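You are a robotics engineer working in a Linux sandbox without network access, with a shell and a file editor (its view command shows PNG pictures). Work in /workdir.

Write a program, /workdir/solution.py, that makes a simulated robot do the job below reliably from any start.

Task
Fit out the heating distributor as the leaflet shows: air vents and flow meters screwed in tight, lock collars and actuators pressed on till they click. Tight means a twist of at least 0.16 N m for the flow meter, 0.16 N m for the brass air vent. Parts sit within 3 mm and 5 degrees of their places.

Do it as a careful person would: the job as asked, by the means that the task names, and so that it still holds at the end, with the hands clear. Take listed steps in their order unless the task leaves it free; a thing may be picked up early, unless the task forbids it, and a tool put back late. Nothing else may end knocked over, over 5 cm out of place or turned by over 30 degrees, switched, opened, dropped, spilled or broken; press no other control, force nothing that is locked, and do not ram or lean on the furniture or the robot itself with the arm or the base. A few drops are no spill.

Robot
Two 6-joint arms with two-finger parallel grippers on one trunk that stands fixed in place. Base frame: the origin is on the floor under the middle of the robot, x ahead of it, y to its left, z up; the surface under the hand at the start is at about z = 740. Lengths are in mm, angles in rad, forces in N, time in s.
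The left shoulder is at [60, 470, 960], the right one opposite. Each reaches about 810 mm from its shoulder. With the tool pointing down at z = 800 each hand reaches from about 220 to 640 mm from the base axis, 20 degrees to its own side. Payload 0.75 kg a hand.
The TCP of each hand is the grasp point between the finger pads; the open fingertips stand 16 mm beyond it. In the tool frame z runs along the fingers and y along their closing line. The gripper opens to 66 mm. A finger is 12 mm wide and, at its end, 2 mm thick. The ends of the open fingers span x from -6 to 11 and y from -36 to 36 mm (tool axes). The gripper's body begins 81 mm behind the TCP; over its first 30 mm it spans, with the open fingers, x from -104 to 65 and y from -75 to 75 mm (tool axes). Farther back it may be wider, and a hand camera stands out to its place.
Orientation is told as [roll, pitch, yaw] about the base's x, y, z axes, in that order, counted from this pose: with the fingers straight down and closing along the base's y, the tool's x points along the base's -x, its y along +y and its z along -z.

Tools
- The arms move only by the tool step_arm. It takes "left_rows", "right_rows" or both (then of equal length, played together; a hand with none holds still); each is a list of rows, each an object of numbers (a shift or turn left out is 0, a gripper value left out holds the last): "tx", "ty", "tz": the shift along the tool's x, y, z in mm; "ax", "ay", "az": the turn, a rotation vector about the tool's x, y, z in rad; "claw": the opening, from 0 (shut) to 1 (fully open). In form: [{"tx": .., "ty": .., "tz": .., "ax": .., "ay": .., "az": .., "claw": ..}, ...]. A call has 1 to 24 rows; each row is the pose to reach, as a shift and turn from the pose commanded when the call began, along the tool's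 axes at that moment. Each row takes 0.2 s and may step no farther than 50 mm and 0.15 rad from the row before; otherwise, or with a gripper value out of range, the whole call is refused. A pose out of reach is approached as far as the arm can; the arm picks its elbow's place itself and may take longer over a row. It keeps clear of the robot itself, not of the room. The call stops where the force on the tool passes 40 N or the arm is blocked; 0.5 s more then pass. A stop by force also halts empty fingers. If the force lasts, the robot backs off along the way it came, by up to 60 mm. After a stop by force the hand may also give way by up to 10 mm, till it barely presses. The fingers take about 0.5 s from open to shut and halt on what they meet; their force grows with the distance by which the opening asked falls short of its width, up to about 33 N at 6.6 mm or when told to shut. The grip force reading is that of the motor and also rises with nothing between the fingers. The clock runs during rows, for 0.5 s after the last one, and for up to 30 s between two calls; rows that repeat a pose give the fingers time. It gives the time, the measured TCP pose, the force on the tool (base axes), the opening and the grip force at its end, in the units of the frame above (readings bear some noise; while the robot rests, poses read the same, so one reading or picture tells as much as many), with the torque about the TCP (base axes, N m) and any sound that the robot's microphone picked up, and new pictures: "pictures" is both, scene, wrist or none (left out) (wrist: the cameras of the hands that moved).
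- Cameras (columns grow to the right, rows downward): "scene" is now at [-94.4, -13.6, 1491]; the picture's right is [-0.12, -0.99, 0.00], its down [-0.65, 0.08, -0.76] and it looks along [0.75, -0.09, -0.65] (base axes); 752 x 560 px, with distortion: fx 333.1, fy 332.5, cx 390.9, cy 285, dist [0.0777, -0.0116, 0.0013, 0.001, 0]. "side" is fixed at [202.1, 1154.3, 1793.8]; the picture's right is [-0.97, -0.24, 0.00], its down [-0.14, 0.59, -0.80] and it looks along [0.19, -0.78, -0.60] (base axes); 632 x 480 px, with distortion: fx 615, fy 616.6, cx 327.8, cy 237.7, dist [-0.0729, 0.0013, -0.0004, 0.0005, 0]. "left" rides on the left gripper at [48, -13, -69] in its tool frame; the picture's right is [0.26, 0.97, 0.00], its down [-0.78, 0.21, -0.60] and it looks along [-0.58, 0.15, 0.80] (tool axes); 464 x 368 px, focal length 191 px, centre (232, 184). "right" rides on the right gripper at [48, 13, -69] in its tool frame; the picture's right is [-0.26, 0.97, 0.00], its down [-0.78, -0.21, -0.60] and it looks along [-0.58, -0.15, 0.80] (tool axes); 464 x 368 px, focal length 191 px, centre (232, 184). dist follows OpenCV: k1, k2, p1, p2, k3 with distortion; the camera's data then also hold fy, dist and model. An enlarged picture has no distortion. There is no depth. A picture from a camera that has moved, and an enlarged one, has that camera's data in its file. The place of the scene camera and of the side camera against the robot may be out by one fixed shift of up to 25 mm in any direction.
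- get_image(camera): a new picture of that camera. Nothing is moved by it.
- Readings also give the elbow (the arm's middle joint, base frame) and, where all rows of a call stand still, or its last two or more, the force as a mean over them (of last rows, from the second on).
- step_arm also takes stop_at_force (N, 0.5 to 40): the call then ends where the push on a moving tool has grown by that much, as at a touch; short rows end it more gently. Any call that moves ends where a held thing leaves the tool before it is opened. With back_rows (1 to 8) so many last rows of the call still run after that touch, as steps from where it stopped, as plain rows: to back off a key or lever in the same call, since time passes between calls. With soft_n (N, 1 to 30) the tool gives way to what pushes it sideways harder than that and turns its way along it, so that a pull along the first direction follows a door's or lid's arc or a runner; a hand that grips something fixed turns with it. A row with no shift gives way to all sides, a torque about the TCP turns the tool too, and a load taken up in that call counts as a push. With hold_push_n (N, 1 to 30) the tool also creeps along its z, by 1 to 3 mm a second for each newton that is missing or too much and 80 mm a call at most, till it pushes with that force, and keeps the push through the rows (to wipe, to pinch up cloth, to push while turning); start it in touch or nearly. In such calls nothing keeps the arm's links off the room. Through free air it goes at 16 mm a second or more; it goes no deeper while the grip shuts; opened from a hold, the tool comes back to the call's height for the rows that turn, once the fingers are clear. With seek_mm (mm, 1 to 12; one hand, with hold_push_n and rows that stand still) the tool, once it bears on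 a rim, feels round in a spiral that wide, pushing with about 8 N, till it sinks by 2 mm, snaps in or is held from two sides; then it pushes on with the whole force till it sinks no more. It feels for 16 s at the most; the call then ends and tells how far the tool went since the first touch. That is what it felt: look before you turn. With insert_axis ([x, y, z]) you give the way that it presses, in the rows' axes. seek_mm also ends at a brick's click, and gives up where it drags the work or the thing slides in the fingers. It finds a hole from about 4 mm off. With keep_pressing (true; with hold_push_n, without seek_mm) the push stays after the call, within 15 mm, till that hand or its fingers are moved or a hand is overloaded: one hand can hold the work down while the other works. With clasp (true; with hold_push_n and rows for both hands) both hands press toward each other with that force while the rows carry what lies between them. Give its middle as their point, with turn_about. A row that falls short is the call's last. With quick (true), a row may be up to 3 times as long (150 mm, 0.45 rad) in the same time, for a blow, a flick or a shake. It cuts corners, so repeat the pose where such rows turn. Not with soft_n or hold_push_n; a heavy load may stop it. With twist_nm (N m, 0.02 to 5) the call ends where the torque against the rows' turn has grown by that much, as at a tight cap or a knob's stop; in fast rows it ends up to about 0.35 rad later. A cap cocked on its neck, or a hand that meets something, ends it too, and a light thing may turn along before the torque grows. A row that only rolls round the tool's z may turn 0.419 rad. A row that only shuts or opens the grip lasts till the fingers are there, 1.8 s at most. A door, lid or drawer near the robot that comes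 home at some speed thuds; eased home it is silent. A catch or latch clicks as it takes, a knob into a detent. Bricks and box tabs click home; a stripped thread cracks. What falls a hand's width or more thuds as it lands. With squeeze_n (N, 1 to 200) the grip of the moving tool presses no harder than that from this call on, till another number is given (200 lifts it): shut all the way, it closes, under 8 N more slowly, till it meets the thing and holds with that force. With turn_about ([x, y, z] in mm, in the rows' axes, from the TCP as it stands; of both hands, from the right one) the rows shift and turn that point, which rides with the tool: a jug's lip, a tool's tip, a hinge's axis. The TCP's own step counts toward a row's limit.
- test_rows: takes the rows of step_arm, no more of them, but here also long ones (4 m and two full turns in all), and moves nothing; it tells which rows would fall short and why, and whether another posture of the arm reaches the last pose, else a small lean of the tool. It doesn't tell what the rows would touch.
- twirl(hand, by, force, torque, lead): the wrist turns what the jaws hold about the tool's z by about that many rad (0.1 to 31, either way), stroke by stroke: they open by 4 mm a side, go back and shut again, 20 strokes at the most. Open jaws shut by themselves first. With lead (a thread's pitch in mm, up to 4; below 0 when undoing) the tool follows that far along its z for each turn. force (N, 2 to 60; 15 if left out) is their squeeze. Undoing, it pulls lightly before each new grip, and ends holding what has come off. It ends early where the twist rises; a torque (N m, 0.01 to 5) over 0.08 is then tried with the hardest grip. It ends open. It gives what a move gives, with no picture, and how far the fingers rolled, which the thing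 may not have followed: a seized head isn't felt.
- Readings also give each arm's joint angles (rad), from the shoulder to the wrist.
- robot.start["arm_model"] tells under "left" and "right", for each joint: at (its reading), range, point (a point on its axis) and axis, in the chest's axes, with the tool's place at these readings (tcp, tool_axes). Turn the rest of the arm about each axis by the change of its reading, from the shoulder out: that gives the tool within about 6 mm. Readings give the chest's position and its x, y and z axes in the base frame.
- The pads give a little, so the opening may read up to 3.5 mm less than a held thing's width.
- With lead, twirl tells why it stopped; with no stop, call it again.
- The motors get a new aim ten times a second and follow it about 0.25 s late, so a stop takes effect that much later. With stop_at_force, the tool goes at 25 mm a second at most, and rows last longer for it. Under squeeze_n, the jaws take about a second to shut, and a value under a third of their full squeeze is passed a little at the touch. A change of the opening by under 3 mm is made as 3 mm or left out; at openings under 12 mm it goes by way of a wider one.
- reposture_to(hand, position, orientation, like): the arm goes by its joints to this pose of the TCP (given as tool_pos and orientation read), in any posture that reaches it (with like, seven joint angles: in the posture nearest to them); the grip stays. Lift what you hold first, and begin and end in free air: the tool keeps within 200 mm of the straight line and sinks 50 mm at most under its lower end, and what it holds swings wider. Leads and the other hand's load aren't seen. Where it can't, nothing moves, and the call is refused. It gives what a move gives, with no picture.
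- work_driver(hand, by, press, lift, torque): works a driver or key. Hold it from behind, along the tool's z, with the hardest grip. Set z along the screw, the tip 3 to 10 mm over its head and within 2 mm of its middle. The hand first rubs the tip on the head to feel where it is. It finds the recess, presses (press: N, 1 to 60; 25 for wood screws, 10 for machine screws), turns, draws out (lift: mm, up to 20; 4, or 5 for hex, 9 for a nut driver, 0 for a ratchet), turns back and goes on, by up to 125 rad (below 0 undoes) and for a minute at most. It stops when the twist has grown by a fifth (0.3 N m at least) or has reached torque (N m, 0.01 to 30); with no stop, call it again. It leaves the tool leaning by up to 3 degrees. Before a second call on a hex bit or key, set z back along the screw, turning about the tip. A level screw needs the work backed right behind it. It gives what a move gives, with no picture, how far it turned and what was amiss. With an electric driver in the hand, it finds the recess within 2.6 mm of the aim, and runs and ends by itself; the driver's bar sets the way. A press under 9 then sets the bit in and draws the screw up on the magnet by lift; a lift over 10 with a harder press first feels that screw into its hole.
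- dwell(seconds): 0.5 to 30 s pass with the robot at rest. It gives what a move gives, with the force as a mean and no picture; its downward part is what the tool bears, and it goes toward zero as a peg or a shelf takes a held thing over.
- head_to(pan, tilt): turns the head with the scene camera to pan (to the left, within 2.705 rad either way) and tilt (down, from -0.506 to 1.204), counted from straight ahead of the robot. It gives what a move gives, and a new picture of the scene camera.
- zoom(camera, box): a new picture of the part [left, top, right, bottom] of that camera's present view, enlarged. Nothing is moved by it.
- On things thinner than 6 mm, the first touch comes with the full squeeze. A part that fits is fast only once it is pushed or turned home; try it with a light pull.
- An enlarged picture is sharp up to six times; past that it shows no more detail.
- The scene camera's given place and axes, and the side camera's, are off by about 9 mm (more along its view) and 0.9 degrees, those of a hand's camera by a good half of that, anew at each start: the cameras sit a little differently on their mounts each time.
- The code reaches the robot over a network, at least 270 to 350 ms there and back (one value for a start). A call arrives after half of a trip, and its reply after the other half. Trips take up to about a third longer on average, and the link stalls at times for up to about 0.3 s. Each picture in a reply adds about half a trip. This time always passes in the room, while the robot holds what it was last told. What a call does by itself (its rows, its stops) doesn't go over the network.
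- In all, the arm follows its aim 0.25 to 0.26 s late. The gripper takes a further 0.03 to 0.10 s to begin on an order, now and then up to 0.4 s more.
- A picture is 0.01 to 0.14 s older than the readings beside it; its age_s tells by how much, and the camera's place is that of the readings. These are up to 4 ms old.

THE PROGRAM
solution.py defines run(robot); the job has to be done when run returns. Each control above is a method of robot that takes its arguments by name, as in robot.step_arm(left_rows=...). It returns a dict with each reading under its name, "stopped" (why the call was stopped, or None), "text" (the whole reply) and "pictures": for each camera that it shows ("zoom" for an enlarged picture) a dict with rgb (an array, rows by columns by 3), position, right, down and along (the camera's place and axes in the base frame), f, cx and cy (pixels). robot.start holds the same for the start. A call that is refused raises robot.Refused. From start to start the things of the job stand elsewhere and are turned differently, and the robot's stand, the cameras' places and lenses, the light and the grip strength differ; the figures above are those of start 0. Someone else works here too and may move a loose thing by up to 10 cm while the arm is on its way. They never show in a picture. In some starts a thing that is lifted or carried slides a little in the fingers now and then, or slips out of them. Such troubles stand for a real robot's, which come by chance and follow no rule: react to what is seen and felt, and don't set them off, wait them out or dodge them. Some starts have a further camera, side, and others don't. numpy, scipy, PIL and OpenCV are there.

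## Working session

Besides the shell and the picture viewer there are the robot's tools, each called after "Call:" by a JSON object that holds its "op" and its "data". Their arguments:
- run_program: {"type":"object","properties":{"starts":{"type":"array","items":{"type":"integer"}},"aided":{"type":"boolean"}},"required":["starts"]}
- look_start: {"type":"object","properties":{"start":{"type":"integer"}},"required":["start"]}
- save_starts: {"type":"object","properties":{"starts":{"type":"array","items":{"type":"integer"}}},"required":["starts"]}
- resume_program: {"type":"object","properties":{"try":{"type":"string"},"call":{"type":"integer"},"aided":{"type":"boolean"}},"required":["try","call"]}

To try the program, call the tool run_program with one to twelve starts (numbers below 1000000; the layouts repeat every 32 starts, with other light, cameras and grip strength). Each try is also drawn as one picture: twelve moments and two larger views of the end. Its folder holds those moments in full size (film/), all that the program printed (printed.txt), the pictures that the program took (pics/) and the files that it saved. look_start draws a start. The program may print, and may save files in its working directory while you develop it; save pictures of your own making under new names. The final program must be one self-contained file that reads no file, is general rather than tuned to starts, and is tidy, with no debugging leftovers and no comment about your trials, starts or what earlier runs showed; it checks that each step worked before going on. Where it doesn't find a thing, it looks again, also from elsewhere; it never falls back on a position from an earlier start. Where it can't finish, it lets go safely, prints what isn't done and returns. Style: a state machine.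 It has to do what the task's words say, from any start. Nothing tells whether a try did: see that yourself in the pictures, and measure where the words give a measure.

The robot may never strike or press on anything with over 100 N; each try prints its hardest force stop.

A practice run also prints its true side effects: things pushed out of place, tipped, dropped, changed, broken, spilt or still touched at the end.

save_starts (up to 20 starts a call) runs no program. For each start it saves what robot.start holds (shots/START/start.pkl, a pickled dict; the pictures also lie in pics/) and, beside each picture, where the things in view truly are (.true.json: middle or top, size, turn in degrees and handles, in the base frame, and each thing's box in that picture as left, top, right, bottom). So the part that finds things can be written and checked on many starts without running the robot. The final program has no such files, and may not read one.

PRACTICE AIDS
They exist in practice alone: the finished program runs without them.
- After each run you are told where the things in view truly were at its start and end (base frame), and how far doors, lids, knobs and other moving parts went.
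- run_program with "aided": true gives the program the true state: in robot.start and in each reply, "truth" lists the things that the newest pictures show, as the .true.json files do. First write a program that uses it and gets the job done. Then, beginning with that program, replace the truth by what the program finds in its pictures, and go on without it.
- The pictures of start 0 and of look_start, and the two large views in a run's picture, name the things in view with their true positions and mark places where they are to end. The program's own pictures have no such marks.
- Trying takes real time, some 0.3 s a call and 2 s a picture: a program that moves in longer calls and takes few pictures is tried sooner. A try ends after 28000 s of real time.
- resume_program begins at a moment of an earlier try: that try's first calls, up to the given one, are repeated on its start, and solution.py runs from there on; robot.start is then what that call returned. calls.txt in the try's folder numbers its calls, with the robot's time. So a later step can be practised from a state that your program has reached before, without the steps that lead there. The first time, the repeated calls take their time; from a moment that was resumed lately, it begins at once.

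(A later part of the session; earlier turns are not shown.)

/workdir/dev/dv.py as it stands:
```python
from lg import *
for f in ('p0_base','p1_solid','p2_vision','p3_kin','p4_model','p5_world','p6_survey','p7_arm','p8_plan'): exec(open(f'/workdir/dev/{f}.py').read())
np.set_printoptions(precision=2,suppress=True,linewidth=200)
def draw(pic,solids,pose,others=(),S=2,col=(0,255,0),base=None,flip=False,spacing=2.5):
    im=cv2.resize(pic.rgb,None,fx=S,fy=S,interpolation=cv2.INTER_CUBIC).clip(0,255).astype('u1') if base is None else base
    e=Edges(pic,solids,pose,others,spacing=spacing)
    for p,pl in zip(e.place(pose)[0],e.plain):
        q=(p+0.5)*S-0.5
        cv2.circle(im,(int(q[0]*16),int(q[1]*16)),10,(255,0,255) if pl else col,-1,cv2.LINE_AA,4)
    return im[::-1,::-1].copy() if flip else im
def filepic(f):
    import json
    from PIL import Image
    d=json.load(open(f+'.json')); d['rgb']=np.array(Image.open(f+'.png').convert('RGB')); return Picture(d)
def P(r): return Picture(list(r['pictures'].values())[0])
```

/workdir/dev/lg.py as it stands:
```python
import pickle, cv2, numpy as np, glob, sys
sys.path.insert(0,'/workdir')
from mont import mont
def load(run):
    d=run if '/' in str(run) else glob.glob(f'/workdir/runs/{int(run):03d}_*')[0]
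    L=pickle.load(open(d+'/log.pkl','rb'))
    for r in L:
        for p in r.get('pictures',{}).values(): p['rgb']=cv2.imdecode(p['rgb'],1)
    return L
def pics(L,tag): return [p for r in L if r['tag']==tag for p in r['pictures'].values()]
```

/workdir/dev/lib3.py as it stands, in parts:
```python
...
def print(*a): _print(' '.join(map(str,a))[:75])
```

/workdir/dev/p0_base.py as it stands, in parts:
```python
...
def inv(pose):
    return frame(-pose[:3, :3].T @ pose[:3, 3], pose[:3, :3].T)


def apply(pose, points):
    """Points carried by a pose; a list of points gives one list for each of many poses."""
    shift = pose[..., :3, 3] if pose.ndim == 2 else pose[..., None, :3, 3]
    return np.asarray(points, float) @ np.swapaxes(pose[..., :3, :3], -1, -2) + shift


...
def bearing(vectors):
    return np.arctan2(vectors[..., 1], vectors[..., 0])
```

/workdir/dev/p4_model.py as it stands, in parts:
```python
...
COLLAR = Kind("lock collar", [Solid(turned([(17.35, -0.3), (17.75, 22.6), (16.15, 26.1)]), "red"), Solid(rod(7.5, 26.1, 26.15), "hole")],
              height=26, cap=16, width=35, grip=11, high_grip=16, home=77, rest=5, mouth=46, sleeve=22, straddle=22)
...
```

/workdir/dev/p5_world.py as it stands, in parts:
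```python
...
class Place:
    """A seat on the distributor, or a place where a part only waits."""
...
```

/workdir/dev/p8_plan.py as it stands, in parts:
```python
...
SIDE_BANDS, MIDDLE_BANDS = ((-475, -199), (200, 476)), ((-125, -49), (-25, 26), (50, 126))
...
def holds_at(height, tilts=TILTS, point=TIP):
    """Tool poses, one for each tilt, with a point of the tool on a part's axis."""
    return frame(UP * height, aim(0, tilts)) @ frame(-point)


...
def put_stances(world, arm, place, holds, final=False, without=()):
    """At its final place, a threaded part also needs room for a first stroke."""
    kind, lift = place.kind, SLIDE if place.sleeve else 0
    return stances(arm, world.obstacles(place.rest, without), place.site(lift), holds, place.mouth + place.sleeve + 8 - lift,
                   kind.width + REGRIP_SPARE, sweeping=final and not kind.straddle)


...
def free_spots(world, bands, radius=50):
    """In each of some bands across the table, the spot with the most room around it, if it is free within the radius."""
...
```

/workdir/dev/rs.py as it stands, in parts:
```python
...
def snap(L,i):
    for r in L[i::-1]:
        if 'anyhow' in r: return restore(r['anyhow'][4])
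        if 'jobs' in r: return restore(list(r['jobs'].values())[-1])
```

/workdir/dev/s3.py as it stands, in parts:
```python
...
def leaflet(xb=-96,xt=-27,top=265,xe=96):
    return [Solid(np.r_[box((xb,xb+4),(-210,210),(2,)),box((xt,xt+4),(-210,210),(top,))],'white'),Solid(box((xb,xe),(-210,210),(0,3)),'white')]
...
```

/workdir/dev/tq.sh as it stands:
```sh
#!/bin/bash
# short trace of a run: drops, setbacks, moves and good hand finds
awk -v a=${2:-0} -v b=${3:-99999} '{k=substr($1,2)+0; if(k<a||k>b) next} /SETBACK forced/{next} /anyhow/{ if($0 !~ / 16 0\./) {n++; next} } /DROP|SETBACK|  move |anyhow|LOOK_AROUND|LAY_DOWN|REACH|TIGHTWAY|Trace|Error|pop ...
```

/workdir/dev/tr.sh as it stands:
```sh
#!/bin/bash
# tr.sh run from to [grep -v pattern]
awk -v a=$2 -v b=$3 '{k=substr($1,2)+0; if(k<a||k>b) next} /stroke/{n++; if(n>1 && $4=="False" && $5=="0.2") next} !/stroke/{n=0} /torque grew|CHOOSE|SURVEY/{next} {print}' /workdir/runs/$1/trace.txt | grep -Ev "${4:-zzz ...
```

```bash
cd /workdir/dev; ./tr.sh 026_start43 1225 1300; cat q1.py q2.py
```

```text
[1228] stroke 49 False 0.3 w 24.5 F[-11.9 -14. 1.3] Tz 0.6 [-0.3 -0.6 -0.3]
[1233] stroke 49 False 0.3 w 24.5 F[-11.5 -13.7 1.6] Tz 0.59 [ 0.5 -0.7 -0.2]
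[1237] bearings True 0.32 n679 [ 0.4 -0.2 1. ]
[1237] find 0.38 n177 [-0.3 -0.5 -4.5] TRUE d[ 0. 0. -3.] tilt 0
[1237] height -1.0 TRUE d[0. 0. 0.5] tilt 0
[1243] loose col[693 310] col[742 373] col[708 237] act[421 200] act[467 316] act[567 241] block True
[1243] move lock collar [707.5 237.3 740. ] l t0.50 h-20±0 m9.0 -> [514.7 -3.5 823. ] 6.8
[1243] PICK t=2240 cpu=184
[1247] find 0.67 n72 [ 1.4 -0.1 -0.9] TRUE d[0.9 0.7 0. ] tilt 0
[1250] find 0.68 n85 [-0.1 0.2 0.4] TRUE d[-0.5 0.8 0.9] tilt 0
[1253] closed 33.5 F[-5.3 1.2 3.2] Tz -0.02
[1256] hold 0.54 w 33.5 tip [ 1.5 0.2 11.1] tilt [ 0.1 -0.2] TRUE d[-0.2 0.9 0. ] tilt 0
[1256] PUT t=2289 cpu=186
[1259] bearings True 0.37 n957 [ 0.4 0.2 -0.7]
[1260] hold 0.52 w 33.0 tip [ 1.6 0.2 11. ] tilt [-0.8 0.2] TRUE d[-0.1 0. -0.3] tilt 1
[1261] settled [ 0.2 0.5 -1. ]
[1262] bearings True 0.38 n903 [-0.5 0.2 -1. ]
[1263] hold 0.50 w 33.0 tip [ 1.8 0.3 10.9] tilt [0.3 0. ] TRUE d[ 0.6 -0.8 -0.1] tilt 1
[1264] settled [-0.3 1.4 -0.9]
[1265] lower True [ 0.2 -1.4 -1.2] to 0.0 F[-0.1 -0.2 5.2] Tz -0.01
[1266] bearings True 0.39 n870 [ 0.3 -0.2 1.2]
[1267] hold 0.54 w 33.0 tip [ 1.6 0.3 11. ] tilt [0. 0.1] TRUE d[ 0.4 -0.2 1.1] tilt 0
[1274] loose col[515 -4] col[693 310] col[742 373] act[421 200] act[467 316] act[567 241] block True
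[1274] move lock collar [514.7 -3.5 823. ] r t0.60 h50±0 m8.8 -> [614.6 -58.8 822. ] 8.8
[1274] PICK t=2318 cpu=195
[1278] find 0.11 n96 None 
[1278] SETBACK the lock collar is not where it was seen
[1278] RECOVER t=2335 cpu=196
[1280] EXAMINE t=2339 cpu=196
[1287] anyhow lock collar [515. -4.] 90 0.00 at [606. -5. 834.] tilt 0 az 133 TRUE d[-39.1 -3.6 -80.6] tilt 0
[1290] anyhow lock collar [499. -14.] 90 0.00 at [513. -63. 836.] tilt 0 az -108 TRUE d[ 53.6 54.3 -83.4] tilt 0
[1295] loose col[742 373] col[693 310] act[421 200] act[467 316] act[567 241] block True
[1295] LOOK_AROUND t=2374 cpu=203
[1299] anyhow lock collar [565. 66.] 90 0.00 at [609. -6. 835.] tilt 0 az -72 TRUE d[-42.6 -2.8 -82. ] tilt 0
from dv import *
L=load(sys.argv[1]); 
for i in range(int(sys.argv[2]),int(sys.argv[3])):
    r=L[i]
    if r['name']!='step_arm': print(i,r['name']); continue
    h='left' if 'left_rows' in r['args'] else 'right'
    rows=r['args'][h+'_rows']
    tr=[t for t in r.get('truth') or [] if len(sys.argv)>4 and sys.argv[4] in t['name']]
    print(i,r['tag'],h[0],len(rows),np.array(r[h+'_tool_pos']),'F',np.array(r[h+'_ft_force']),'T',np.array(r[h+'_torque']),'w',r[h+'_grip_width'],'J',np.array(r[h+'_joint angles'])[[1,3,4,5,6]],'STOP' if r['stopped'] else '',r.get('heard') or '')
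from dv import *
L=load(sys.argv[1]); key=sys.argv[2]; near=np.array(eval(sys.argv[3])); last=None
for i,r in enumerate(L):
    for t in r.get('truth') or []:
        if key in t['name'] and norm(np.array(t['centre'][:2])-near)<8:
            s=(t['centre'],t['foot_top_z'],t['tilt'],t['yaw'])
            if s!=last: print(i,r['tag'],s); last=s
```

```bash
cd /workdir/dev; ./tq.sh 026_start43 0 1700; echo; ./tq.sh 026_start34 0 1400
```

```text
[41] move vent [546 -304 751 ] r t0.80 h75 m7.8 -> [614 -3.8 811 ] 7.6
[72] move vent [614 -3.8 811 ] l t0.70 h-40 m8.6 -> [515 118 816 ] 7.6
[195] move vent [539 -234 751 ] r t0.80 h80 m7.8 -> [614 -3.8 811 ] 7.3
[207] SETBACK the right arm was stopped: the held thing left the tool
[213] anyhow vent [543 -236] 16 0.43 at [543 -236 788] tilt 0 az 173 TRUE d[-2.2 1.6 -1.2] tilt 0
[217] move vent [543 -236 752] r t0.80 h-15 m7.8 -> [614 -3.8 811 ] 7.3
[249] move vent [614 -3.8 811 ] l t0.70 h-40 m8.6 -> [615 117 816 ] 7.2
[401] move meter [615 -324 751 ] r t0.80 h65 m6.9 -> [614 -3.8 817] 4.7
[433] move meter [614 -3.8 817] l t0.70 h-40 m8.6 -> [614 51 817] 4.2
[835] move meter [610 -264 751 ] r t0.90 h100 m6.2 -> [614 -3.8 817] 5.2
[1052] move meter [605 -204 751 ] r t0.70 h60 m7.7 -> [614 -58 817] 7.1
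[1243] move collar [707 237 740 ] l t0.50 h-20 m9.0 -> [514 -3.5 823 ] 6.8
[1274] move collar [514 -3.5 823 ] r t0.60 h50 m8.8 -> [614 -58 822 ] 8.8
[1278] SETBACK the collar is not where it was seen
(2 looks) [1295] LOOK_AROUND t=2374 cpu=203
(3 looks) [1314] anyhow collar [566 -8.] 16 0.60 at [567 -9. 750] tilt 0 az -84 TRUE d[-0.2 0.3 2.6] tilt 0
[1314] move collar [693 309 740 ] l t0.50 h-15 m9.0 -> [514 -3.5 823 ] 6.8
[1345] move collar [514 -3.5 823 ] r t0.60 h30 m8.6 -> [614 -58 822 ] 8.6
[1349] SETBACK the collar is not where it was seen
(2 looks) [1366] LOOK_AROUND t=2576 cpu=292
(47 looks) [1622] move collar [741 373 740 ] l t0.50 h-10 m9.0 -> [514 -3.5 823 ] 6.8
[1654] move collar [514 -3.5 823 ] r t0.60 h70 m8.6 -> [614 -58 822 ] 8.6
[1658] SETBACK the collar is not where it was seen
(2 looks) [1675] LOOK_AROUND t=3423 cpu=437

[42] LOOK_AROUND t=110 cpu=42
(5 looks) [63] anyhow actuator [589 -164] 16 0.14 at [578 -162 761] tilt 92 az 82 TRUE d[7.2 319 5.6] tilt 0
(8 looks) [109] anyhow actuator [504 305] 16 0.53 at [503 305 767] tilt 0 az -177 TRUE d[0. 1.1 -0.4] tilt 0
[109] move actuator [583 156 740 ] l t0.30 h5 m8.3 -> [400 362 740 ] 8.1
[140] move vent [532 -239 751 ] r t0.80 h-30 m7.8 -> [627 3.1 811 ] 7.6
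[173] move vent [627 3.1 811 ] l t0.70 h-40 m8.6 -> [527 124 816 ] 7.5
[291] move vent [522 -308 751 ] r t1.00 h-70 m7.3 -> [627 58 811 ] 7.5
[324] move vent [627 58 811 ] l t0.50 h-40 m9.0 -> [627 124 816 ] 8.7
[446] move meter [602 -223 751 ] r t0.70 h-10 m7.6 -> [627 3.1 817] 4.6
[477] move meter [627 3.1 817] l t0.70 h-40 m8.6 -> [627 58 817] 4.7
[854] move meter [594 -283 751 ] r t0.80 h-35 m6.8 -> [627 3.1 817] 6.5
[1077] move meter [587 -341 751 ] r t0.70 h-20 m7.6 -> [627 -51 817] 7.6
[1228] move collar [671 367 740 ] l t0.50 h-35 m8.7 -> [527 2.7 823 ] 6.7
[1261] move collar [527 2.7 823 ] r t0.60 h50 m8.8 -> [627 -51 822 ] 8.8
[1265] SETBACK the collar is not where it was seen
(2 looks) [1278] anyhow collar [586 10] 16 0.30 at [592 8. 756] tilt 95 az 51 TRUE d[-62 7.7 74] tilt 40
[1283] move collar [603 313 740 ] l t0.50 h-55 m8.6 -> [527 -52 823 ] 6.7
[1319] move collar [527 -52 823 ] r t0.60 h30 m8.6 -> [627 -51 822 ] 8.7
[1366] move collar [749 188 740 ] l t0.80 h-40 m7.2 -> [627 3.1 822 ] 7.3
AttributeError: 'NoneType' object has no attribute 'place'
```

```bash
cd /workdir/dev; export OMP_NUM_THREADS=1 OPENBLAS_NUM_THREADS=1; cat dv.py | head -40; python3 q1.py /workdir/runs/026_start43 1262 1276; python3 - <<'E'
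from dv import *
L=load('/workdir/runs/026_start43')
for i in range(1262,1280):
    r=L[i]
    for t in r.get('truth') or []:
        if 'collar' in t['name'] and abs(t['centre'][1])<100: print(i,r['name'],r['tag'],t['name'],t['centre'],t['foot_top_z'],t['tilt'],r.get('heard'))
E
```

```text
from lg import *
for f in ('p0_base','p1_solid','p2_vision','p3_kin','p4_model','p5_world','p6_survey','p7_arm','p8_plan'): exec(open(f'/workdir/dev/{f}.py').read())
np.set_printoptions(precision=2,suppress=True,linewidth=200)
def draw(pic,solids,pose,others=(),S=2,col=(0,255,0),base=None,flip=False,spacing=2.5):
    im=cv2.resize(pic.rgb,None,fx=S,fy=S,interpolation=cv2.INTER_CUBIC).clip(0,255).astype('u1') if base is None else base
    e=Edges(pic,solids,pose,others,spacing=spacing)
    for p,pl in zip(e.place(pose)[0],e.plain):
        q=(p+0.5)*S-0.5
        cv2.circle(im,(int(q[0]*16),int(q[1]*16)),10,(255,0,255) if pl else col,-1,cv2.LINE_AA,4)
    return im[::-1,::-1].copy() if flip else im
def filepic(f):
    import json
    from PIL import Image
    d=json.load(open(f+'.json')); d['rgb']=np.array(Image.open(f+'.png').convert('RGB')); return Picture(d)
def P(r): return Picture(list(r['pictures'].values())[0])
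1262 get_image
1263 zoom
1264 put l 1 [502.3  14.2 863.3] F [-3.7  4.   2.2] T [ 0.13  0.24 -0.02] w 33.0 J [ 0.8   1.05 -0.01  0.82  0.06]  
1265 put l 6 [502.8  11.3 850. ] F [-0.1 -0.2  5.2] T [ 0.26  0.18 -0.01] w 33.0 J [0.83 1.06 0.   0.79 0.05]  
1266 get_image
1267 zoom
1268 put l 2 [503.6  10.6 851.7] F [-5.4  5.7 -1.9] T [-0.23 -0.17  0.03] w 47.0 J [0.83 1.05 0.   0.79 0.04]  
1269 put l 3 [504.1  10.4 879.1] F [ 2.6 -1.9 -5.5] T [-0.19 -0.1   0.01] w 47.0 J [0.8  1.01 0.   0.87 0.05]  
1270 survey l 24 [ 377.   532.4 1068.5] F [8.  0.8 3.3] T [ 0.09 -0.26  0.03] w 47.0 J [-0.18  1.74  0.05  1.49 -0.36]  
1271 survey l 8 [ 277.5  568.  1075.2] F [7.2 2.8 2.6] T [ 0.18 -0.2   0.05] w 47.0 J [-0.39  1.92  0.05  1.63 -0.45]  
1272 survey l 1 [ 283.3  570.6 1068.1] F [-5.8 -1.8 -4.2] T [-0.08 -0.07  0.01] w 47.0 J [-0.35  1.9   0.01  1.63 -0.41]  
1273 zoom
1274 zoom
1275 pick r 24 [506.6 -76.8 944.5] F [-9.1 -9.  -0.8] T [-0.17  0.2  -0.04] w 38.5 J [ 0.53  1.29 -0.05  0.8  -0.03]  
1262 get_image put red lock collar [499.0, 10.0, 852.0] [839.0, 866.0] 1 None
1263 zoom put red lock collar [500.0, 10.0, 852.0] [839.0, 866.0] 1 None
1264 step_arm put red lock collar [501.0, 11.0, 851.0] [837.0, 864.0] 0 None
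1265 step_arm put red lock collar [501.0, 8.0, 837.0] [824.0, 851.0] 0 None
1266 get_image put red lock collar [501.0, 8.0, 837.0] [824.0, 851.0] 0 None
1267 zoom put red lock collar [501.0, 8.0, 837.0] [824.0, 851.0] 0 None
1268 step_arm put red lock collar [549.0, 1.0, 756.0] [739.0, 772.0] 7 None
1269 step_arm put red lock collar [552.0, 5.0, 753.0] [740.0, 766.0] 0 None
1270 step_arm survey red lock collar [552.0, 5.0, 753.0] [740.0, 766.0] 0 None
1271 step_arm survey red lock collar [552.0, 5.0, 753.0] [740.0, 766.0] 0 None
1272 step_arm survey red lock collar [552.0, 5.0, 753.0] [740.0, 766.0] 0 None
1273 zoom survey red lock collar [552.0, 5.0, 753.0] [740.0, 766.0] 0 None
1274 zoom survey red lock collar [552.0, 5.0, 753.0] [740.0, 766.0] 0 None
1275 step_arm pick red lock collar [552.0, 5.0, 753.0] [740.0, 766.0] 0 None
1276 step_arm pick red lock collar [552.0, 5.0, 753.0] [740.0, 766.0] 0 None
1277 step_arm pick red lock collar [552.0, 5.0, 753.0] [740.0, 766.0] 0 None
1278 get_image pick red lock collar [552.0, 5.0, 753.0] [740.0, 766.0] 0 None
1279 step_arm recover red lock collar [552.0, 5.0, 753.0] [740.0, 766.0] 0 None
```

```bash
cd /workdir/dev; for r in 026_start66 026_start75 026_start98 026_start107 024_start34; do echo == $r; ./tq.sh $r | grep -E "collar|SETBACK"; grep -m1 leaflet /workdir/runs/$r/trace.txt; done; cat t3.py; cat rs.py
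```

```text
== 026_start66
[1303] move collar [655 378 740 ] l t0.50 h-35 m8.7 -> [508 15 823 ] 6.8
[1336] move collar [508 15 823 ] r t0.60 h45 m8.8 -> [608 -39 822 ] 8.8
[1381] move collar [586 325 740 ] l t0.90 h-105 m7.6 -> [608 15 822 ] 7.6
[1430] move collar [731 199 740 ] l t0.70 h-25 m7.7 -> [608 70 822 ] 7.8
[14]   dist [558.6  15.4] leaflet [314.5  49.4]
== 026_start75
[1219] move collar [662 288 740 ] l t0.50 h-20 m9.0 -> [472 45 823 ] 6.8
[1250] move collar [472 45 823 ] r t0.60 h50 m8.8 -> [572 -8.9 822 ] 8.8
[1297] move collar [694 425 740 ] l t0.90 h-40 m7.7 -> [572 46 822 ] 7.7
[1345] move collar [647 360 740 ] l t0.60 h-30 m8.6 -> [571 101 822 ] 8.6
[12]   dist [522.3  45.6] leaflet [248.9 -58.3]
== 026_start98
[497] SETBACK the right arm was stopped: the force on the tool passed its limit at 40 N
[926] SETBACK the right arm was stopped: the force on the tool passed its limit at 40 N
[1467] move collar [642 370 740 ] l t0.50 h-35 m8.7 -> [497 7. 823] 6.7
[1500] move collar [497 7. 823] r t0.60 h45 m8.8 -> [597 -48 822] 8.8
[1546] move collar [573 317 740 ] l t0.90 h-105 m7.6 -> [597 7. 822] 7.6
[1595] move collar [720 192 740] l t0.70 h-25 m7.7 -> [597 62 822] 7.8
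[13]   dist [547.   7.] leaflet [304.4  40.4]
== 026_start107
[1049] SETBACK the meter does not get tight
[1499] move collar [690 273 740 ] l t0.50 h-20 m9.0 -> [499 31 823 ] 6.8
[1532] move collar [499 31 823 ] r t0.60 h50 m8.8 -> [599 -23 822 ] 8.8
[1577] move collar [724 409 740 ] l t0.90 h-45 m7.7 -> [599 31 822 ] 7.7
[1626] move collar [676 345 740 ] l t0.60 h5 m8.6 -> [599 86 822 ] 8.6
[13]   dist [549.6  31.5] leaflet [275.5 -71.4]
== 024_start34
[1218] move collar [671 367 740 ] l t0.40 h-10 m8.8 -> [527 2.7 823 ] 8.8
[1251] move collar [527 2.7 823 ] r t0.60 h50 m8.8 -> [627 -51 822 ] 8.8
[1255] SETBACK the collar is not where it was seen
(2 looks) [1281] anyhow collar [611 -48] 16 0.14 at [612 -49 819] tilt 11 az 72 TRUE d[-52 41 -66] tilt 180
(2 looks) [1292] anyhow collar [362 27] 16 0.18 at [361 27 758] tilt 91 az 30 TRUE d[198 -34 -5. ] tilt 180
[1296] anyhow collar [577 -203] 16 0.27 at [591 -204 780] tilt 91 az 82 TRUE d[-31 196 -26] tilt 180
[1299] move collar [603 313 740 ] l t0.50 h-55 m8.6 -> [527 -52 823 ] 8.7
[1332] move collar [527 -52 823 ] r t0.60 h30 m8.6 -> [627 -51 822 ] 8.7
[1378] move collar [749 188 740 ] l t0.70 h-5 m2.4 -> [627 3.1 822 ] 1.9
[1427] move collar [589 -217 780 ] r t1.50 h35 m7.5 -> [527 2.7 823 ] 6.5
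[1431] SETBACK the collar is not where it was seen
[1438] anyhow collar [527 -237] 16 0.23 at [522 -235 786] tilt 17 az -18 TRUE d[106 183 44] tilt 0
[1450] SETBACK the actuator is not where it was seen
[1462] move collar [518 -234 773] r t0.70 h0 m8.4 -> [527 57 823 ] 8.4
[1466] SETBACK the collar is not where it was seen
[1473] anyhow collar [586 -222] 16 0.14 at [585 -222 780] tilt 88 az 86 TRUE d[42 170 49] tilt 0
(3 looks) [1493] anyhow collar [601 -232] 16 0.14 at [601 -232 781] tilt 85 az 176 TRUE d[26 179 49] tilt 0
[1497] anyhow collar [505 -252] 16 0.15 at [505 -252 771] tilt 15 az 73 TRUE d[122 200 59] tilt 0
[1501] anyhow collar [519 -196] 16 0.25 at [518 -196 779] tilt 92 az 81 TRUE d[109 144 50] tilt 0
[1501] move collar [516 -208 779] r t-1.20 h-150 m7.7 -> [527 -52 823 ] 7.4
[1504] SETBACK the collar is not where it was seen
[1512] anyhow collar [602 -219] 16 0.16 at [602 -220 781] tilt 88 az -167 TRUE d[26 168 49] tilt 0
(3 looks) [1532] anyhow collar [592 -291] 16 0.17 at [591 -290 781] tilt 82 az 153 TRUE d[36 237 49] tilt 0
[1536] anyhow collar [519 -196] 16 0.24 at [519 -196 778] tilt 92 az 82 TRUE d[109 144 51] tilt 0
[1536] move collar [516 -209 778] r t1.35 h25 m8.2 -> [527 57 823 ] 6.9
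[1539] SETBACK the collar is not where it was seen
[1546] anyhow collar [601 -219] 16 0.15 at [601 -220 781] tilt 89 az -168 TRUE d[26 167 49] tilt 0
(3 looks) [1566] anyhow collar [595 -221] 16 0.13 at [590 -222 779] tilt 88 az 85 TRUE d[37 170 50] tilt 0
[1570] anyhow collar [518 -195] 16 0.23 at [517 -196 780] tilt 89 az -97 TRUE d[110 144 49] tilt 0
[1570] move collar [519 -183 779] r t-0.90 h160 m7.9 -> [527 -52 823 ] 7.8
[1573] SETBACK the collar is not where it was seen
[1580] anyhow collar [591 -219] 16 0.17 at [591 -220 780] tilt 92 az 81 TRUE d[36 167 50] tilt 0
(3 looks) [1600] anyhow collar [589 -222] 16 0.13 at [589 -223 779] tilt 88 az 86 TRUE d[39 170 50] tilt 0
[1604] anyhow collar [519 -196] 16 0.27 at [519 -196 780] tilt 92 az 82 TRUE d[109 144 50] tilt 0
[1604] move collar [516 -209 780] r t1.35 h20 m6.2 -> [527 57 823 ] 6.3
[1607] SETBACK the collar is not where it was seen
[1614] anyhow collar [602 -221] 16 0.14 at [602 -221 781] tilt 89 az -168 TRUE d[26 168 49] tilt 0
(3 looks) [1634] anyhow collar [591 -221] 16 0.17 at [605 -219 773] tilt 47 az -8 TRUE d[23 166 57] tilt 0
(2 looks) [1641] anyhow collar [504 -252] 16 0.15 at [505 -252 772] tilt 15 az 71 TRUE d[123 200 57] tilt 0
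(2 looks) [1648] anyhow collar [588 -277] 16 0.20 at [588 -277 781] tilt 14 az -18 TRUE d[39 225 49] tilt 0
(2 looks) [1655] anyhow collar [574 -361] 16 0.20 at [574 -361 780] tilt 90 az -99 TRUE d[53 309 50] tilt 0
(2 looks) [1668] anyhow collar [489 -351] 16 0.14 at [490 -350 770] tilt 86 az 83 TRUE d[137 298 60 ] tilt 0
[1672] anyhow collar [365 27] 16 0.18 at [363 27 759] tilt 91 az 30 TRUE d[197 -34 -6. ] tilt 180
[1676] anyhow collar [592 -360] 16 0.19 at [592 -360 780] tilt 89 az -98 TRUE d[35 308 50] tilt 0
(2 looks) [1691] SETBACK the right arm was stopped: the force on the tool passed its limit at 48 N
[1695] SETBACK the right arm was stopped: the force on the tool passed its limit at 40 N
[1711] anyhow collar [275 -143] 16 0.15 at [268 -141 758] tilt 108 az -104 TRUE d[291 133 -5.3] tilt 180
[1719] SETBACK the left hand has met something
[1724] SETBACK the left hand has met something
[1734] SETBACK the right hand has met something
[1745] anyhow collar [282 -27] 16 0.19 at [293 -33 759] tilt 88 az -17 TRUE d[266 24 -5.8] tilt 180
[1755] anyhow collar [222 -81] 16 0.10 at [217 -73 758] tilt 89 az -132 TRUE d[343 64 -4.9] tilt 180
[1759] anyhow collar [376 -2.] 16 0.15 at [374 -1. 758] tilt 93 az 164 TRUE d[185 -7.5 -4.8] tilt 180
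[1766] SETBACK the right hand has met something
[1786] anyhow collar [251 -76] 16 0.15 at [249 -65 758] tilt 87 az 43 TRUE d[310 57 -5. ] tilt 180
[1790] anyhow collar [362 -14] 16 0.13 at [362 -14 758] tilt 87 az -41 TRUE d[197 5.9 -5.2] tilt 180
[1798] anyhow collar [358 48] 16 0.14 at [365 59 754] tilt 84 az 111 TRUE d[194 -66 -0.8] tilt 180
[1803] SETBACK the left arm was stopped: the force on the tool passed its limit at 41 N
[1808] SETBACK the left arm was stopped: the arm was blocked (hand on something outside)
[1812] SETBACK the left arm was stopped: the force on the tool passed its limit at 61 N
[1816] SETBACK the left arm was stopped: the force on the tool passed its limit at 46 N
[1820] SETBACK the left arm was stopped: the force on the tool passed its limit at 54 N
[1824] SETBACK the left arm was stopped: the force on the tool passed its limit at 57 N
[14]   dist [577.7   2.9] leaflet None
from t1 import *
def mirrored(w):
    M=frame((550,0,0),about(UP,np.pi))@frame((-550,0,0))
    v=World(M@w.distributor); v.leaflet=M@w.leaflet; v.block=M@w.block
    v.loose=[Part(p.kind,frame((M@p.pose)[:3,3]),p.sunk) for p in w.loose]
    return v
def plan(w,arms,verbose=False):
    res=[]
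    for seat in w.seats:
        out=[]; ms=[]
        for hop in range(5):
            m=next_move(w,arms,seat)
            if not m: out.append('NO MOVE'); ms.append('NO'); break
            w.loose.remove(m.part)
            put=best_of(put_stances(w,m.stance.arm,m.place,m.stance.hold[None],m.place is seat))
            out.append(f'{m.part.foot[:2].round()} {ds(m.stance)} -> {m.place.rest[:2].round()} {ds(put)}')
            ms.append('%.0f'%min(m.stance.merit,put.merit))
            m.part.pose=m.place.site()
            if m.place is seat:
                seat.part=m.part; f=fastening_stance(w,arms,seat); out.append('F '+ds(f)); ms.append('F%.0f'%f.merit if f else 'FNO'); m.part.pose=frame(seat.home); seat.done=True; break
            w.loose.append(m.part)
        if verbose: print(' ',seat.kind.name[:5],' | '.join(out))
        res.append(seat.kind.name.split()[-1][0]+':'+','.join(ms))
    return res
if __name__=='__main__':
    arms=[FakeArm(h) for h in SIDE]
    for a in sys.argv[1:]:
        n=int(a.strip('mv')); w=world_of(n)
        if 'm' in a: w=mirrored(w)
        t0=time.time(); lf=apply(inv(w.distributor),w.leaflet[:3,3])[:2].round()
        print(a,lf,' '.join(plan(w,arms,'v' in a)),'%.0fs'%(time.time()-t0),flush=True)
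from dv import *
exec(open('/workdir/dev/p9_job.py').read())
KN={k.name:k for k in KINDS}
def ds(s): return '%s t%.2f h%.0f±%.0f m%.1f'%(s.arm.hand[0],np.arctan2(s.hold[0,2],-s.hold[2,2]),np.degrees(s.heading),np.degrees(s.sweep),s.merit) if s else 'NONE'
def restore(S):
    w=World(S['dist']); w.leaflet=S['leaflet']; w.block=S['block']
    w.loose=[Part(KN[n],p,s) for n,p,s in S['loose']]
    for seat,(p,d) in zip(w.seats,S['seats']):
        seat.done=d; seat.part=p and Part(KN[p[0]],p[1],p[2])
    arms=[]
    for a in S['arms']:
        arm=Arm.__new__(Arm); arm.failures=[]; arm.__dict__.update(a); arm.held=None; arms.append(arm)
    return w,arms
def snap(L,i):
    for r in L[i::-1]:
        if 'anyhow' in r: return restore(r['anyhow'][4])
        if 'jobs' in r: return restore(list(r['jobs'].values())[-1])
```

```bash
cd /workdir/dev; grep -l "move lock collar" /workdir/runs/0{18,19,20,21,22,23,24,26}*/trace.txt | while read f; do grep -H "move lock collar.* 823\. *\] [0-9]" $f | sed 's/.*runs.//; s/.trace.txt//' | cut -c1-130; done; ls /workdir/runs/026_start43 /workdir/runs/026_start43/film
```

```text
/workdir/runs/026_start43:
calls.txt
film
film.png
log.pkl
pics
printed.txt
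solution.py
trace.txt

/workdir/runs/026_start43/film:
00_0s.png
01_152s.png
02_400s.png
03_941s.png
04_1427s.png
05_2163s.png
06_2968s.png
07_3862s.png
08_4770s.png
09_5860s.png
10_7215s.png
11_8780s.png
```

```bash
cd /workdir/dev; export OMP_NUM_THREADS=1 OPENBLAS_NUM_THREADS=1; python3 - <<'E'
from dv import *
for run,i0 in (('026_start66',1303),('026_start75',1219),('026_start98',1467),('026_start107',1499),('026_start34',1228),('026_start34',1283),('024_start34',1218),('024_start34',1299),('026_start43',1243),('026_start43',1314),('026_start43',1622)):
    L=load('/workdir/runs/'+run)
    j=next(k for k in range(i0+5,i0+60) if L[k]['tag']=='survey')
    print(run,i0)
    for i in range(j-6,j):
        r=L[i]
        if r['name']!='step_arm': continue
        c=[t for t in r.get('truth') or [] if 'collar' in t['name'] and abs(t['centre'][1])<100 and t['centre'][0]<580]
        c=[t for t in c if not (i<j-2 and t['centre'][2]<800)]
        print('  ',i,len(r['args']['left_rows']),np.array(r['left_tool_pos']),'F',np.array(r['left_ft_force']),'w',r['left_grip_width'],[(t['centre'],t['foot_top_z'],t['tilt']) for t in c])
E
```

```text
026_start66 1303
   1326 1 [497.1   3.9 865.4] F [-0.8  3.2  2.4] w 33.4 [([501.0, 10.0, 849.0], [836.0, 863.0], 0)]
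   1327 6 [496.3   4.  852.4] F [-1.5  2.8  9.3] w 33.4 [([500.0, 10.0, 836.0], [823.0, 850.0], 0)]
   1330 2 [495.8   4.3 850.9] F [ 3.6 -2.5 -0.6] w 47.5 [([500.0, 10.0, 836.0], [823.0, 850.0], 0)]
   1331 3 [495.7   5.6 877.3] F [ 0.3 -0.7 -5.4] w 47.5 [([500.0, 10.0, 836.0], [823.0, 850.0], 0)]
026_start75 1219
   1240 1 [500.5  14.6 860. ] F [ 1.1 -1.4  3.6] w 33.6 [([500.0, 10.0, 850.0], [836.0, 863.0], 1)]
   1241 6 [500.3  15.3 846.9] F [ 0.  -0.5  5.6] w 33.6 [([500.0, 10.0, 837.0], [823.0, 850.0], 0)]
   1244 2 [500.4  16.6 844. ] F [ 7.1 -7.5  0. ] w 46.5 [([500.0, 10.0, 836.0], [823.0, 850.0], 1)]
   1245 3 [500.2  18.8 869.2] F [-0.7 -0.3 -5.7] w 46.5 [([500.0, 10.0, 836.0], [823.0, 850.0], 1)]
026_start98 1467
   1490 1 [496.7   3.9 869.1] F [ 1.7 -1.4  3.3] w 33.4 [([501.0, 10.0, 852.0], [839.0, 865.0], 0)]
   1491 7 [496.2   4.  853. ] F [ 3.5 -3.4 10.4] w 33.4 [([500.0, 10.0, 836.0], [823.0, 850.0], 0)]
   1494 2 [495.3   4.9 851.9] F [ 8.3 -8.6 -0.3] w 47.4 [([500.0, 10.0, 836.0], [823.0, 850.0], 0)]
   1495 3 [495.2   5.  879.6] F [ 0.6 -0.7 -5.7] w 47.4 [([500.0, 10.0, 836.0], [823.0, 850.0], 0)]
026_start107 1499
   1522 1 [501.7  13.8 863.2] F [ 1.  -1.4  3.7] w 33.6 [([501.0, 9.0, 851.0], [838.0, 864.0], 0)]
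   1523 7 [501.3  14.3 848.6] F [ 0.1 -0.8  8.3] w 33.6 [([500.0, 10.0, 836.0], [823.0, 850.0], 0)]
   1526 2 [500.4  15.3 844.6] F [-4.3  4.9 -3.1] w 46.4 [([500.0, 10.0, 836.0], [823.0, 850.0], 1)]
   1527 3 [499.6  16.3 871.3] F [ 0.  -1.3 -5.9] w 46.4 [([500.0, 10.0, 836.0], [823.0, 850.0], 1)]
026_start34 1228
   1251 1 [497.    2.2 867. ] F [ 1.3 -3.1  2.1] w 33.3 [([500.0, 9.0, 850.0], [837.0, 864.0], 1)]
   1252 6 [498.    4.5 854.4] F [ 0.9 -1.1  6. ] w 33.3 [([501.0, 12.0, 837.0], [824.0, 851.0], 0)]
   1255 2 [498.7   5.1 854.7] F [-5.3  5.5 -2.3] w 47.3 [([503.0, 17.0, 835.0], [816.0, 854.0], 17)]
   1256 3 [498.4   6.1 882.9] F [ 0.  -0.6 -6. ] w 47.3 [([502.0, 23.0, 831.0], [809.0, 854.0], 40)]
026_start34 1283
   1309 1 [496.8 -51.1 868.1] F [-0.1 -0.5  2.4] w 33.0 [([501.0, -45.0, 852.0], [839.0, 866.0], 0), ([502.0, 23.0, 831.0], [809.0, 854.0], 40)]
   1310 7 [496.  -51.3 851.9] F [ 2.4 -3.2  9.5] w 33.0 [([500.0, -45.0, 836.0], [823.0, 850.0], 0), ([502.0, 23.0, 831.0], [809.0, 854.0], 40)]
   1313 2 [497.1 -52.  855.2] F [-9.3 11.9 -0.2] w 47.0 [([500.0, -45.0, 836.0], [823.0, 850.0], 0), ([502.0, 23.0, 831.0], [809.0, 854.0], 40)]
   1314 3 [498.6 -53.3 880.5] F [ 15.1 -18.6   0.4] w 47.0 [([500.0, -45.0, 836.0], [823.0, 850.0], 0), ([502.0, 23.0, 831.0], [809.0, 854.0], 40)]
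024_start34 1218
   1241 5 [498.1   4.1 851.9] F [-2.6  1.2  5.3] w 33.0 [([502.0, 10.0, 837.0], [824.0, 851.0], 1)]
   1244 2 [499.6   2.8 855.7] F [-1.9  3.   0.2] w 33.0 [([504.0, 8.0, 841.0], [828.0, 854.0], 1)]
   1245 2 [500.1   2.4 855.9] F [ 5.  -5.   0.8] w 47.0 [([530.0, 1.0, 757.0], [738.0, 776.0], 164)]
   1246 3 [500.7   1.8 882.7] F [-0.3 -1.1 -4.7] w 47.0 [([532.0, -1.0, 753.0], [740.0, 766.0], 180)]
024_start34 1299
   1322 7 [495.5 -50.2 851.9] F [ 2.5 -3.9  4.8] w 33.0 [([500.0, -45.0, 836.0], [823.0, 850.0], 0)]
   1325 2 [495.5 -50.3 851.9] F [  9.7 -13.7  -0.6] w 33.0 [([500.0, -45.0, 836.0], [823.0, 850.0], 0)]
   1326 2 [494.7 -48.8 848.8] F [  8.6 -11.4  -1.2] w 47.0 [([500.0, -45.0, 836.0], [823.0, 850.0], 0), ([532.0, -1.0, 753.0], [740.0, 766.0], 180)]
   1327 3 [495.5 -48.4 877.8] F [ 0.1 -0.3 -4.7] w 47.0 [([500.0, -45.0, 836.0], [823.0, 850.0], 0), ([532.0, -1.0, 753.0], [740.0, 766.0], 180)]
026_start43 1243
   1264 1 [502.3  14.2 863.3] F [-3.7  4.   2.2] w 33.0 [([501.0, 11.0, 851.0], [837.0, 864.0], 0)]
   1265 6 [502.8  11.3 850. ] F [-0.1 -0.2  5.2] w 33.0 [([501.0, 8.0, 837.0], [824.0, 851.0], 0)]
   1268 2 [503.6  10.6 851.7] F [-5.4  5.7 -1.9] w 47.0 [([549.0, 1.0, 756.0], [739.0, 772.0], 7)]
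   1269 3 [504.1  10.4 879.1] F [ 2.6 -1.9 -5.5] w 47.0 [([552.0, 5.0, 753.0], [740.0, 766.0], 0)]
026_start43 1314
   1335 1 [502.6  12.7 863.1] F [-2.1  2.   3. ] w 33.0 [([501.0, 9.0, 850.0], [837.0, 864.0], 1)]
   1336 6 [502.1  11.7 849.9] F [ 1.  -1.1  6.4] w 33.0 [([500.0, 8.0, 837.0], [824.0, 851.0], 1)]
   1339 2 [501.5  11.7 847.8] F [-4.8  5.6 -3.1] w 47.0 [([552.0, 5.0, 753.0], [740.0, 766.0], 0), ([499.0, 2.0, 835.0], [816.0, 854.0], 17)]
   1340 3 [501.9  11.7 874.8] F [ 0.9 -0.3 -5.6] w 47.0 [([552.0, 5.0, 753.0], [740.0, 766.0], 0), ([535.0, -15.0, 815.0], [793.0, 838.0], 108)]
026_start43 1622
   1644 1 [500.4  14.5 859.3] F [ 2.2 -1.8  3.6] w 33.5 [([500.0, 9.0, 851.0], [837.0, 864.0], 0)]
   1645 7 [499.6  13.3 845.9] F [-2.1  2.2  7.7] w 33.5 [([499.0, 8.0, 837.0], [824.0, 851.0], 1)]
   1648 2 [498.5  14.  842.2] F [-0.5  0.2 -1.2] w 47.5 [([552.0, 5.0, 753.0], [740.0, 766.0], 0), ([534.0, -35.0, 753.0], [740.0, 766.0], 180), ([499.0, 1.0, 834.0], [814.0, 855.0], 21)]
   1649 3 [497.3  14.1 867.4] F [ 0.3 -1.  -5.5] w 47.5 [([552.0, 5.0, 753.0], [740.0, 766.0], 0), ([534.0, -35.0, 753.0], [740.0, 766.0], 180), ([485.0, -14.0, 829.0], [804.0, 854.0], 82)]
```

```bash
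cd /workdir/dev; export OMP_NUM_THREADS=1 OPENBLAS_NUM_THREADS=1; python3 - <<'E'
from rs import *
for run,i0 in (('026_start66',1303),('026_start75',1219),('026_start98',1467),('026_start107',1499),('026_start34',1228),('026_start43',1243)):
    L=load('/workdir/runs/'+run)
    w,arms=snap(L,i0)
    seat=[s for s in w.seats if not s.done][0]
    print(run,apply(inv(w.distributor),w.leaflet[:3,3]),np.degrees(bearing(w.leaflet[:3,0])),w.distributor[:3,3])
    for h in (11,16):
        st=put_stances(w,arms[0],seat,holds_at(h),True)
        print('  ',h,[round(s.merit,1) for s in st])
    sp=free_spots(w,SIDE_BANDS+MIDDLE_BANDS,32)
    for s in sp:
        pl=Place(COLLAR,s,8)
        print('   ',s,[round(max(x.merit for x in put_stances(w,a,pl,holds_at(11))),1) for a in arms])
E
```

```text
026_start66 [244.17 -33.2    0.  ] 174.26059972847256 [558.6   15.41 740.  ]
   11 [np.float64(-inf), np.float64(-inf), np.float64(-inf), np.float64(-inf), np.float64(-inf), np.float64(-inf), np.float64(-inf), np.float64(-0.4), np.float64(-0.2), np.float64(-inf), np.float64(-inf)]
   16 [np.float64(-inf), np.float64(-inf), np.float64(-inf), np.float64(-inf), np.float64(-inf), np.float64(-inf), np.float64(-inf), np.float64(0.3), np.float64(2.0), np.float64(-1.9), np.float64(-inf)]
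    [ 400.  -337.5  740. ] [np.float64(-inf), np.float64(8.3)]
    [475.  437.5 740. ] [np.float64(8.4), np.float64(-inf)]
    [ 437.5 -125.   740. ] [np.float64(-inf), np.float64(7.5)]
    [450.  -12.5 740. ] [np.float64(-inf), np.float64(4.6)]
    [450.  50. 740.] [np.float64(-inf), np.float64(-inf)]
026_start75 [274.45 101.21   0.  ] 179.3913893544905 [522.34  45.57 740.  ]
   11 [np.float64(-inf), np.float64(-inf), np.float64(-inf), np.float64(-inf), np.float64(-inf), np.float64(-inf), np.float64(-inf), np.float64(-3.0), np.float64(2.4), np.float64(6.2), np.float64(7.0)]
   16 [np.float64(-inf), np.float64(-inf), np.float64(-inf), np.float64(-inf), np.float64(-inf), np.float64(-inf), np.float64(-inf), np.float64(-2.3), np.float64(3.7), np.float64(6.1), np.float64(7.1)]
    [ 412.5 -337.5  740. ] [np.float64(-inf), np.float64(8.4)]
    [300.  337.5 740. ] [np.float64(8.3), np.float64(-inf)]
    [ 400. -125.  740.] [np.float64(-inf), np.float64(8.5)]
    [387.5 -12.5 740. ] [np.float64(5.1), np.float64(7.9)]
    [387.5  75.  740. ] [np.float64(7.9), np.float64(2.6)]
026_start98 [242.63 -33.2    0.  ] 174.47107380887235 [547.     7.01 740.  ]
   11 [np.float64(-inf), np.float64(-inf), np.float64(-inf), np.float64(-inf), np.float64(-inf), np.float64(-inf), np.float64(-inf), np.float64(-0.5), np.float64(-0.2), np.float64(-inf), np.float64(-inf)]
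   16 [np.float64(-inf), np.float64(-inf), np.float64(-inf), np.float64(-inf), np.float64(-inf), np.float64(-inf), np.float64(-inf), np.float64(0.2), np.float64(1.9), np.float64(-2.0), np.float64(-inf)]
    [ 387.5 -337.5  740. ] [np.float64(-inf), np.float64(8.4)]
    [475.  437.5 740. ] [np.float64(8.4), np.float64(-inf)]
    [425.  -87.5 740. ] [np.float64(-inf), np.float64(7.2)]
    [437.5 -25.  740. ] [np.float64(-inf), np.float64(3.3)]
    [437.5  50.  740. ] [np.float64(-inf), np.float64(-inf)]
026_start107 [274.43 102.16   0.  ] 179.40295468482645 [549.59  31.53 740.  ]
   11 [np.float64(-inf), np.float64(-inf), np.float64(-inf), np.float64(-inf), np.float64(-inf), np.float64(-inf), np.float64(-inf), np.float64(-3.3), np.float64(2.2), np.float64(5.7), np.float64(6.8)]
   16 [np.float64(-inf), np.float64(-inf), np.float64(-inf), np.float64(-inf), np.float64(-inf), np.float64(-inf), np.float64(-inf), np.float64(-2.4), np.float64(3.6), np.float64(5.7), np.float64(7.0)]
    [ 425.  -362.5  740. ] [np.float64(-inf), np.float64(8.4)]
    [337.5 375.  740. ] [np.float64(8.3), np.float64(-inf)]
    [ 425. -125.  740.] [np.float64(-inf), np.float64(8.5)]
    [412.5   0.  740. ] [np.float64(3.6), np.float64(3.7)]
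    [412.5  87.5 740. ] [np.float64(7.8), np.float64(-inf)]
026_start34 [244.06 -33.46   0.  ] 174.70940907263625 [577.67   2.88 740.  ]
   11 [np.float64(-inf), np.float64(-inf), np.float64(-inf), np.float64(-inf), np.float64(-inf), np.float64(-inf), np.float64(-inf), np.float64(-inf), np.float64(-0.2), np.float64(-inf), np.float64(-inf)]
   16 [np.float64(-inf), np.float64(-inf), np.float64(-inf), np.float64(-inf), np.float64(-inf), np.float64(-inf), np.float64(-inf), np.float64(0.1), np.float64(1.7), np.float64(-inf), np.float64(-inf)]
    [ 400.  -337.5  740. ] [np.float64(-inf), np.float64(8.3)]
    [312.5 437.5 740. ] [np.float64(7.8), np.float64(-inf)]
    [462.5 -87.5 740. ] [np.float64(-inf), np.float64(7.4)]
    [462.5 -25.  740. ] [np.float64(-inf), np.float64(-inf)]
    [475.  75. 740.] [np.float64(3.2), np.float64(-inf)]
026_start43 [273.94 101.19   0.  ] 178.58709138728705 [564.73  -3.65 740.  ]
   11 [np.float64(-inf), np.float64(-inf), np.float64(-inf), np.float64(-inf), np.float64(-inf), np.float64(-inf), np.float64(-inf), np.float64(-2.9), np.float64(2.5), np.float64(5.7), np.float64(6.8)]
   16 [np.float64(-inf), np.float64(-inf), np.float64(-inf), np.float64(-inf), np.float64(-inf), np.float64(-inf), np.float64(-inf), np.float64(-2.3), np.float64(3.8), np.float64(5.9), np.float64(6.9)]
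    [ 450. -375.  740.] [np.float64(-inf), np.float64(8.4)]
    [350.  337.5 740. ] [np.float64(8.3), np.float64(-inf)]
    [437.5 -87.5 740. ] [np.float64(7.0), np.float64(8.2)]
    [437.5  25.  740. ] [np.float64(7.4), np.float64(4.2)]
    [437.5  75.  740. ] [np.float64(5.2), np.float64(-inf)]
```

View /workdir/runs/026_start43/film/05_2163s.png

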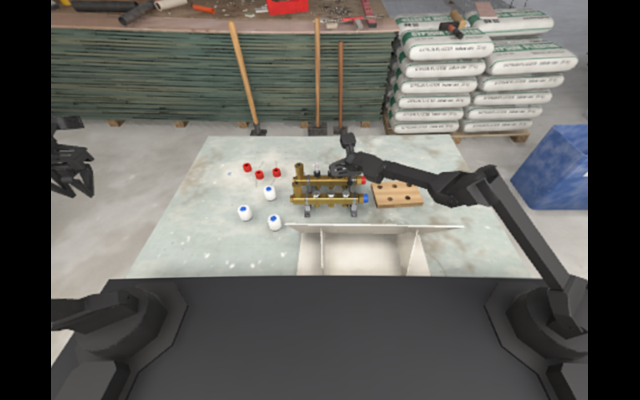

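```bash
cd /workdir/dev; ./tq.sh 026_start34 1366 9999; tail -40 /workdir/runs/026_start34/trace.txt | cut -c1-200
```

```text
[1366] move collar [749 188 740 ] l t0.80 h-40 m7.2 -> [627 3.1 822 ] 7.3
[1415] move actuator [574 246 740 ] l t0.50 h-60 m8.6 -> [527 -52 811] 8.7
[1468] move actuator [503 305 739] l t0.50 h-105 m8.4 -> [527 2.7 811] 8.5
[1488] SETBACK the left hand has met something
[1498] SETBACK the left hand has met something
[1521] move actuator [512 337 740 ] l t0.50 h-65 m8.5 -> [527 2.7 811] 8.5
[1544] SETBACK the left hand has met something
[1547] SETBACK there is no room for the actuator as it sits in the fingers
[1549] LAY_DOWN t=3174 cpu=517
[1558] anyhow actuator [504 336] 16 0.32 at [504 336 762] tilt 86 az -16 TRUE d[-1.6 -1.6 0.1] tilt 90
[1562] move actuator [400 362 740 ] l t0.50 h-75 m8.3 -> [527 2.7 811] 8.4
[1582] SETBACK the left hand has met something
[1592] SETBACK the left hand has met something
[1595] LAY_DOWN t=3286 cpu=555
[1599] >> REACH row 7 (row 7: the arm can't take that pose from this posture; short by 4.0 mm an
[1599] SETBACK the left arm was stopped: a pose is out of reach
[1601] Traceback (most recent call last):
[1554] EXAMINE t=3187 cpu=517
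[1557]   anyhow actuator [512. 338.] 90 0.39 at [504. 336. 762.] tilt 87 az -15 TRUE d[-1.3 -1.4  0.1] tilt 90
[1558]   anyhow actuator [504. 336.] 16 0.32 at [504. 336. 762.] tilt 86 az -16 TRUE d[-1.6 -1.6  0.1] tilt 90
[1558] SURVEY t=3191 cpu=523
[1562]   loose act[400 362] col*[583  -2] act*[478 344] block True
[1562] CHOOSE t=3204 cpu=524
[1562]   move actuator [400.  362.5 740. ] l t0.50 h-75±0 m8.3 -> [527.7   2.7 811.5]  8.4
[1562] PICK t=3204 cpu=550
[1565]   find 0.51 n119 [-4.4  2.7 -0.4] TRUE d[-3.7  1.7  0. ] tilt 0 yaw 157.0
[1568]   find 0.48 n153 [ 0.8 -0.2  0.3] TRUE d[ 0.7 -1.   0.4] tilt 0 yaw 157.0
[1571]   closed 41.7 F[2.  0.7 6.1] Tz -0.1
[1574]   hold 0.54 w 41.7 tip [ 0.9  0.1 28.7] tilt [-1.3 -0.3] TRUE d[-0.6 -1.   0.5] tilt 1 yaw 157.0
[1574] PUT t=3248 cpu=552
[1578]   bearings True 0.37 n664 [ 0.2 -0.  -0.2]
[1579]   hold 0.48 w 41.7 tip [ 1.6  0.1 28.6] tilt [ 0.9 -9.7] TRUE d[ 1.8 -5.4 -5.6] tilt 10 yaw 151.0
[1582]   SETBACK the left hand has met something
[1582] RECOVER t=3265 cpu=553
[1585] PUT t=3270 cpu=553
[1588]   bearings True 0.36 n777 [ 0.6 -1.4 -0.4]
[1589]   hold 0.52 w 42.0 tip [ 2.4  0.  28.7] tilt [ 6.9 -3.5] TRUE d[ 3.5 -2.4 -4.3] tilt 8 yaw -161.0
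[1592]   SETBACK the left hand has met something
[1592] RECOVER t=3282 cpu=555
[1595] LAY_DOWN t=3286 cpu=555
[1599]    >> REACH row 7 (row 7: the arm can't take that pose from this posture; short by 4.0 mm an
[1599]   SETBACK the left arm was stopped: a pose is out of reach
[1599] RECOVER t=3297 cpu=555
[1601] Traceback (most recent call last):
  File "solution.py", line 1973, in run
    try: JOB[0].run()
         ~~~~~~~~~~^^
  File "solution.py", line 1511, in run
    state = getattr(self, state.name.lower())()
  File "solution.py", line 1962, in g
    try: return f(self)
                ~^^^^^^
  File "solution.py", line 1827, in recover
    places = [place for place in waiting_places(world, arm.held.kind) if norm(place.rest - self.move.place.rest) > 1]
                                                                                           ^^^^^^^^^^^^^^^
AttributeError: 'NoneType' object has no attribute 'place'
```

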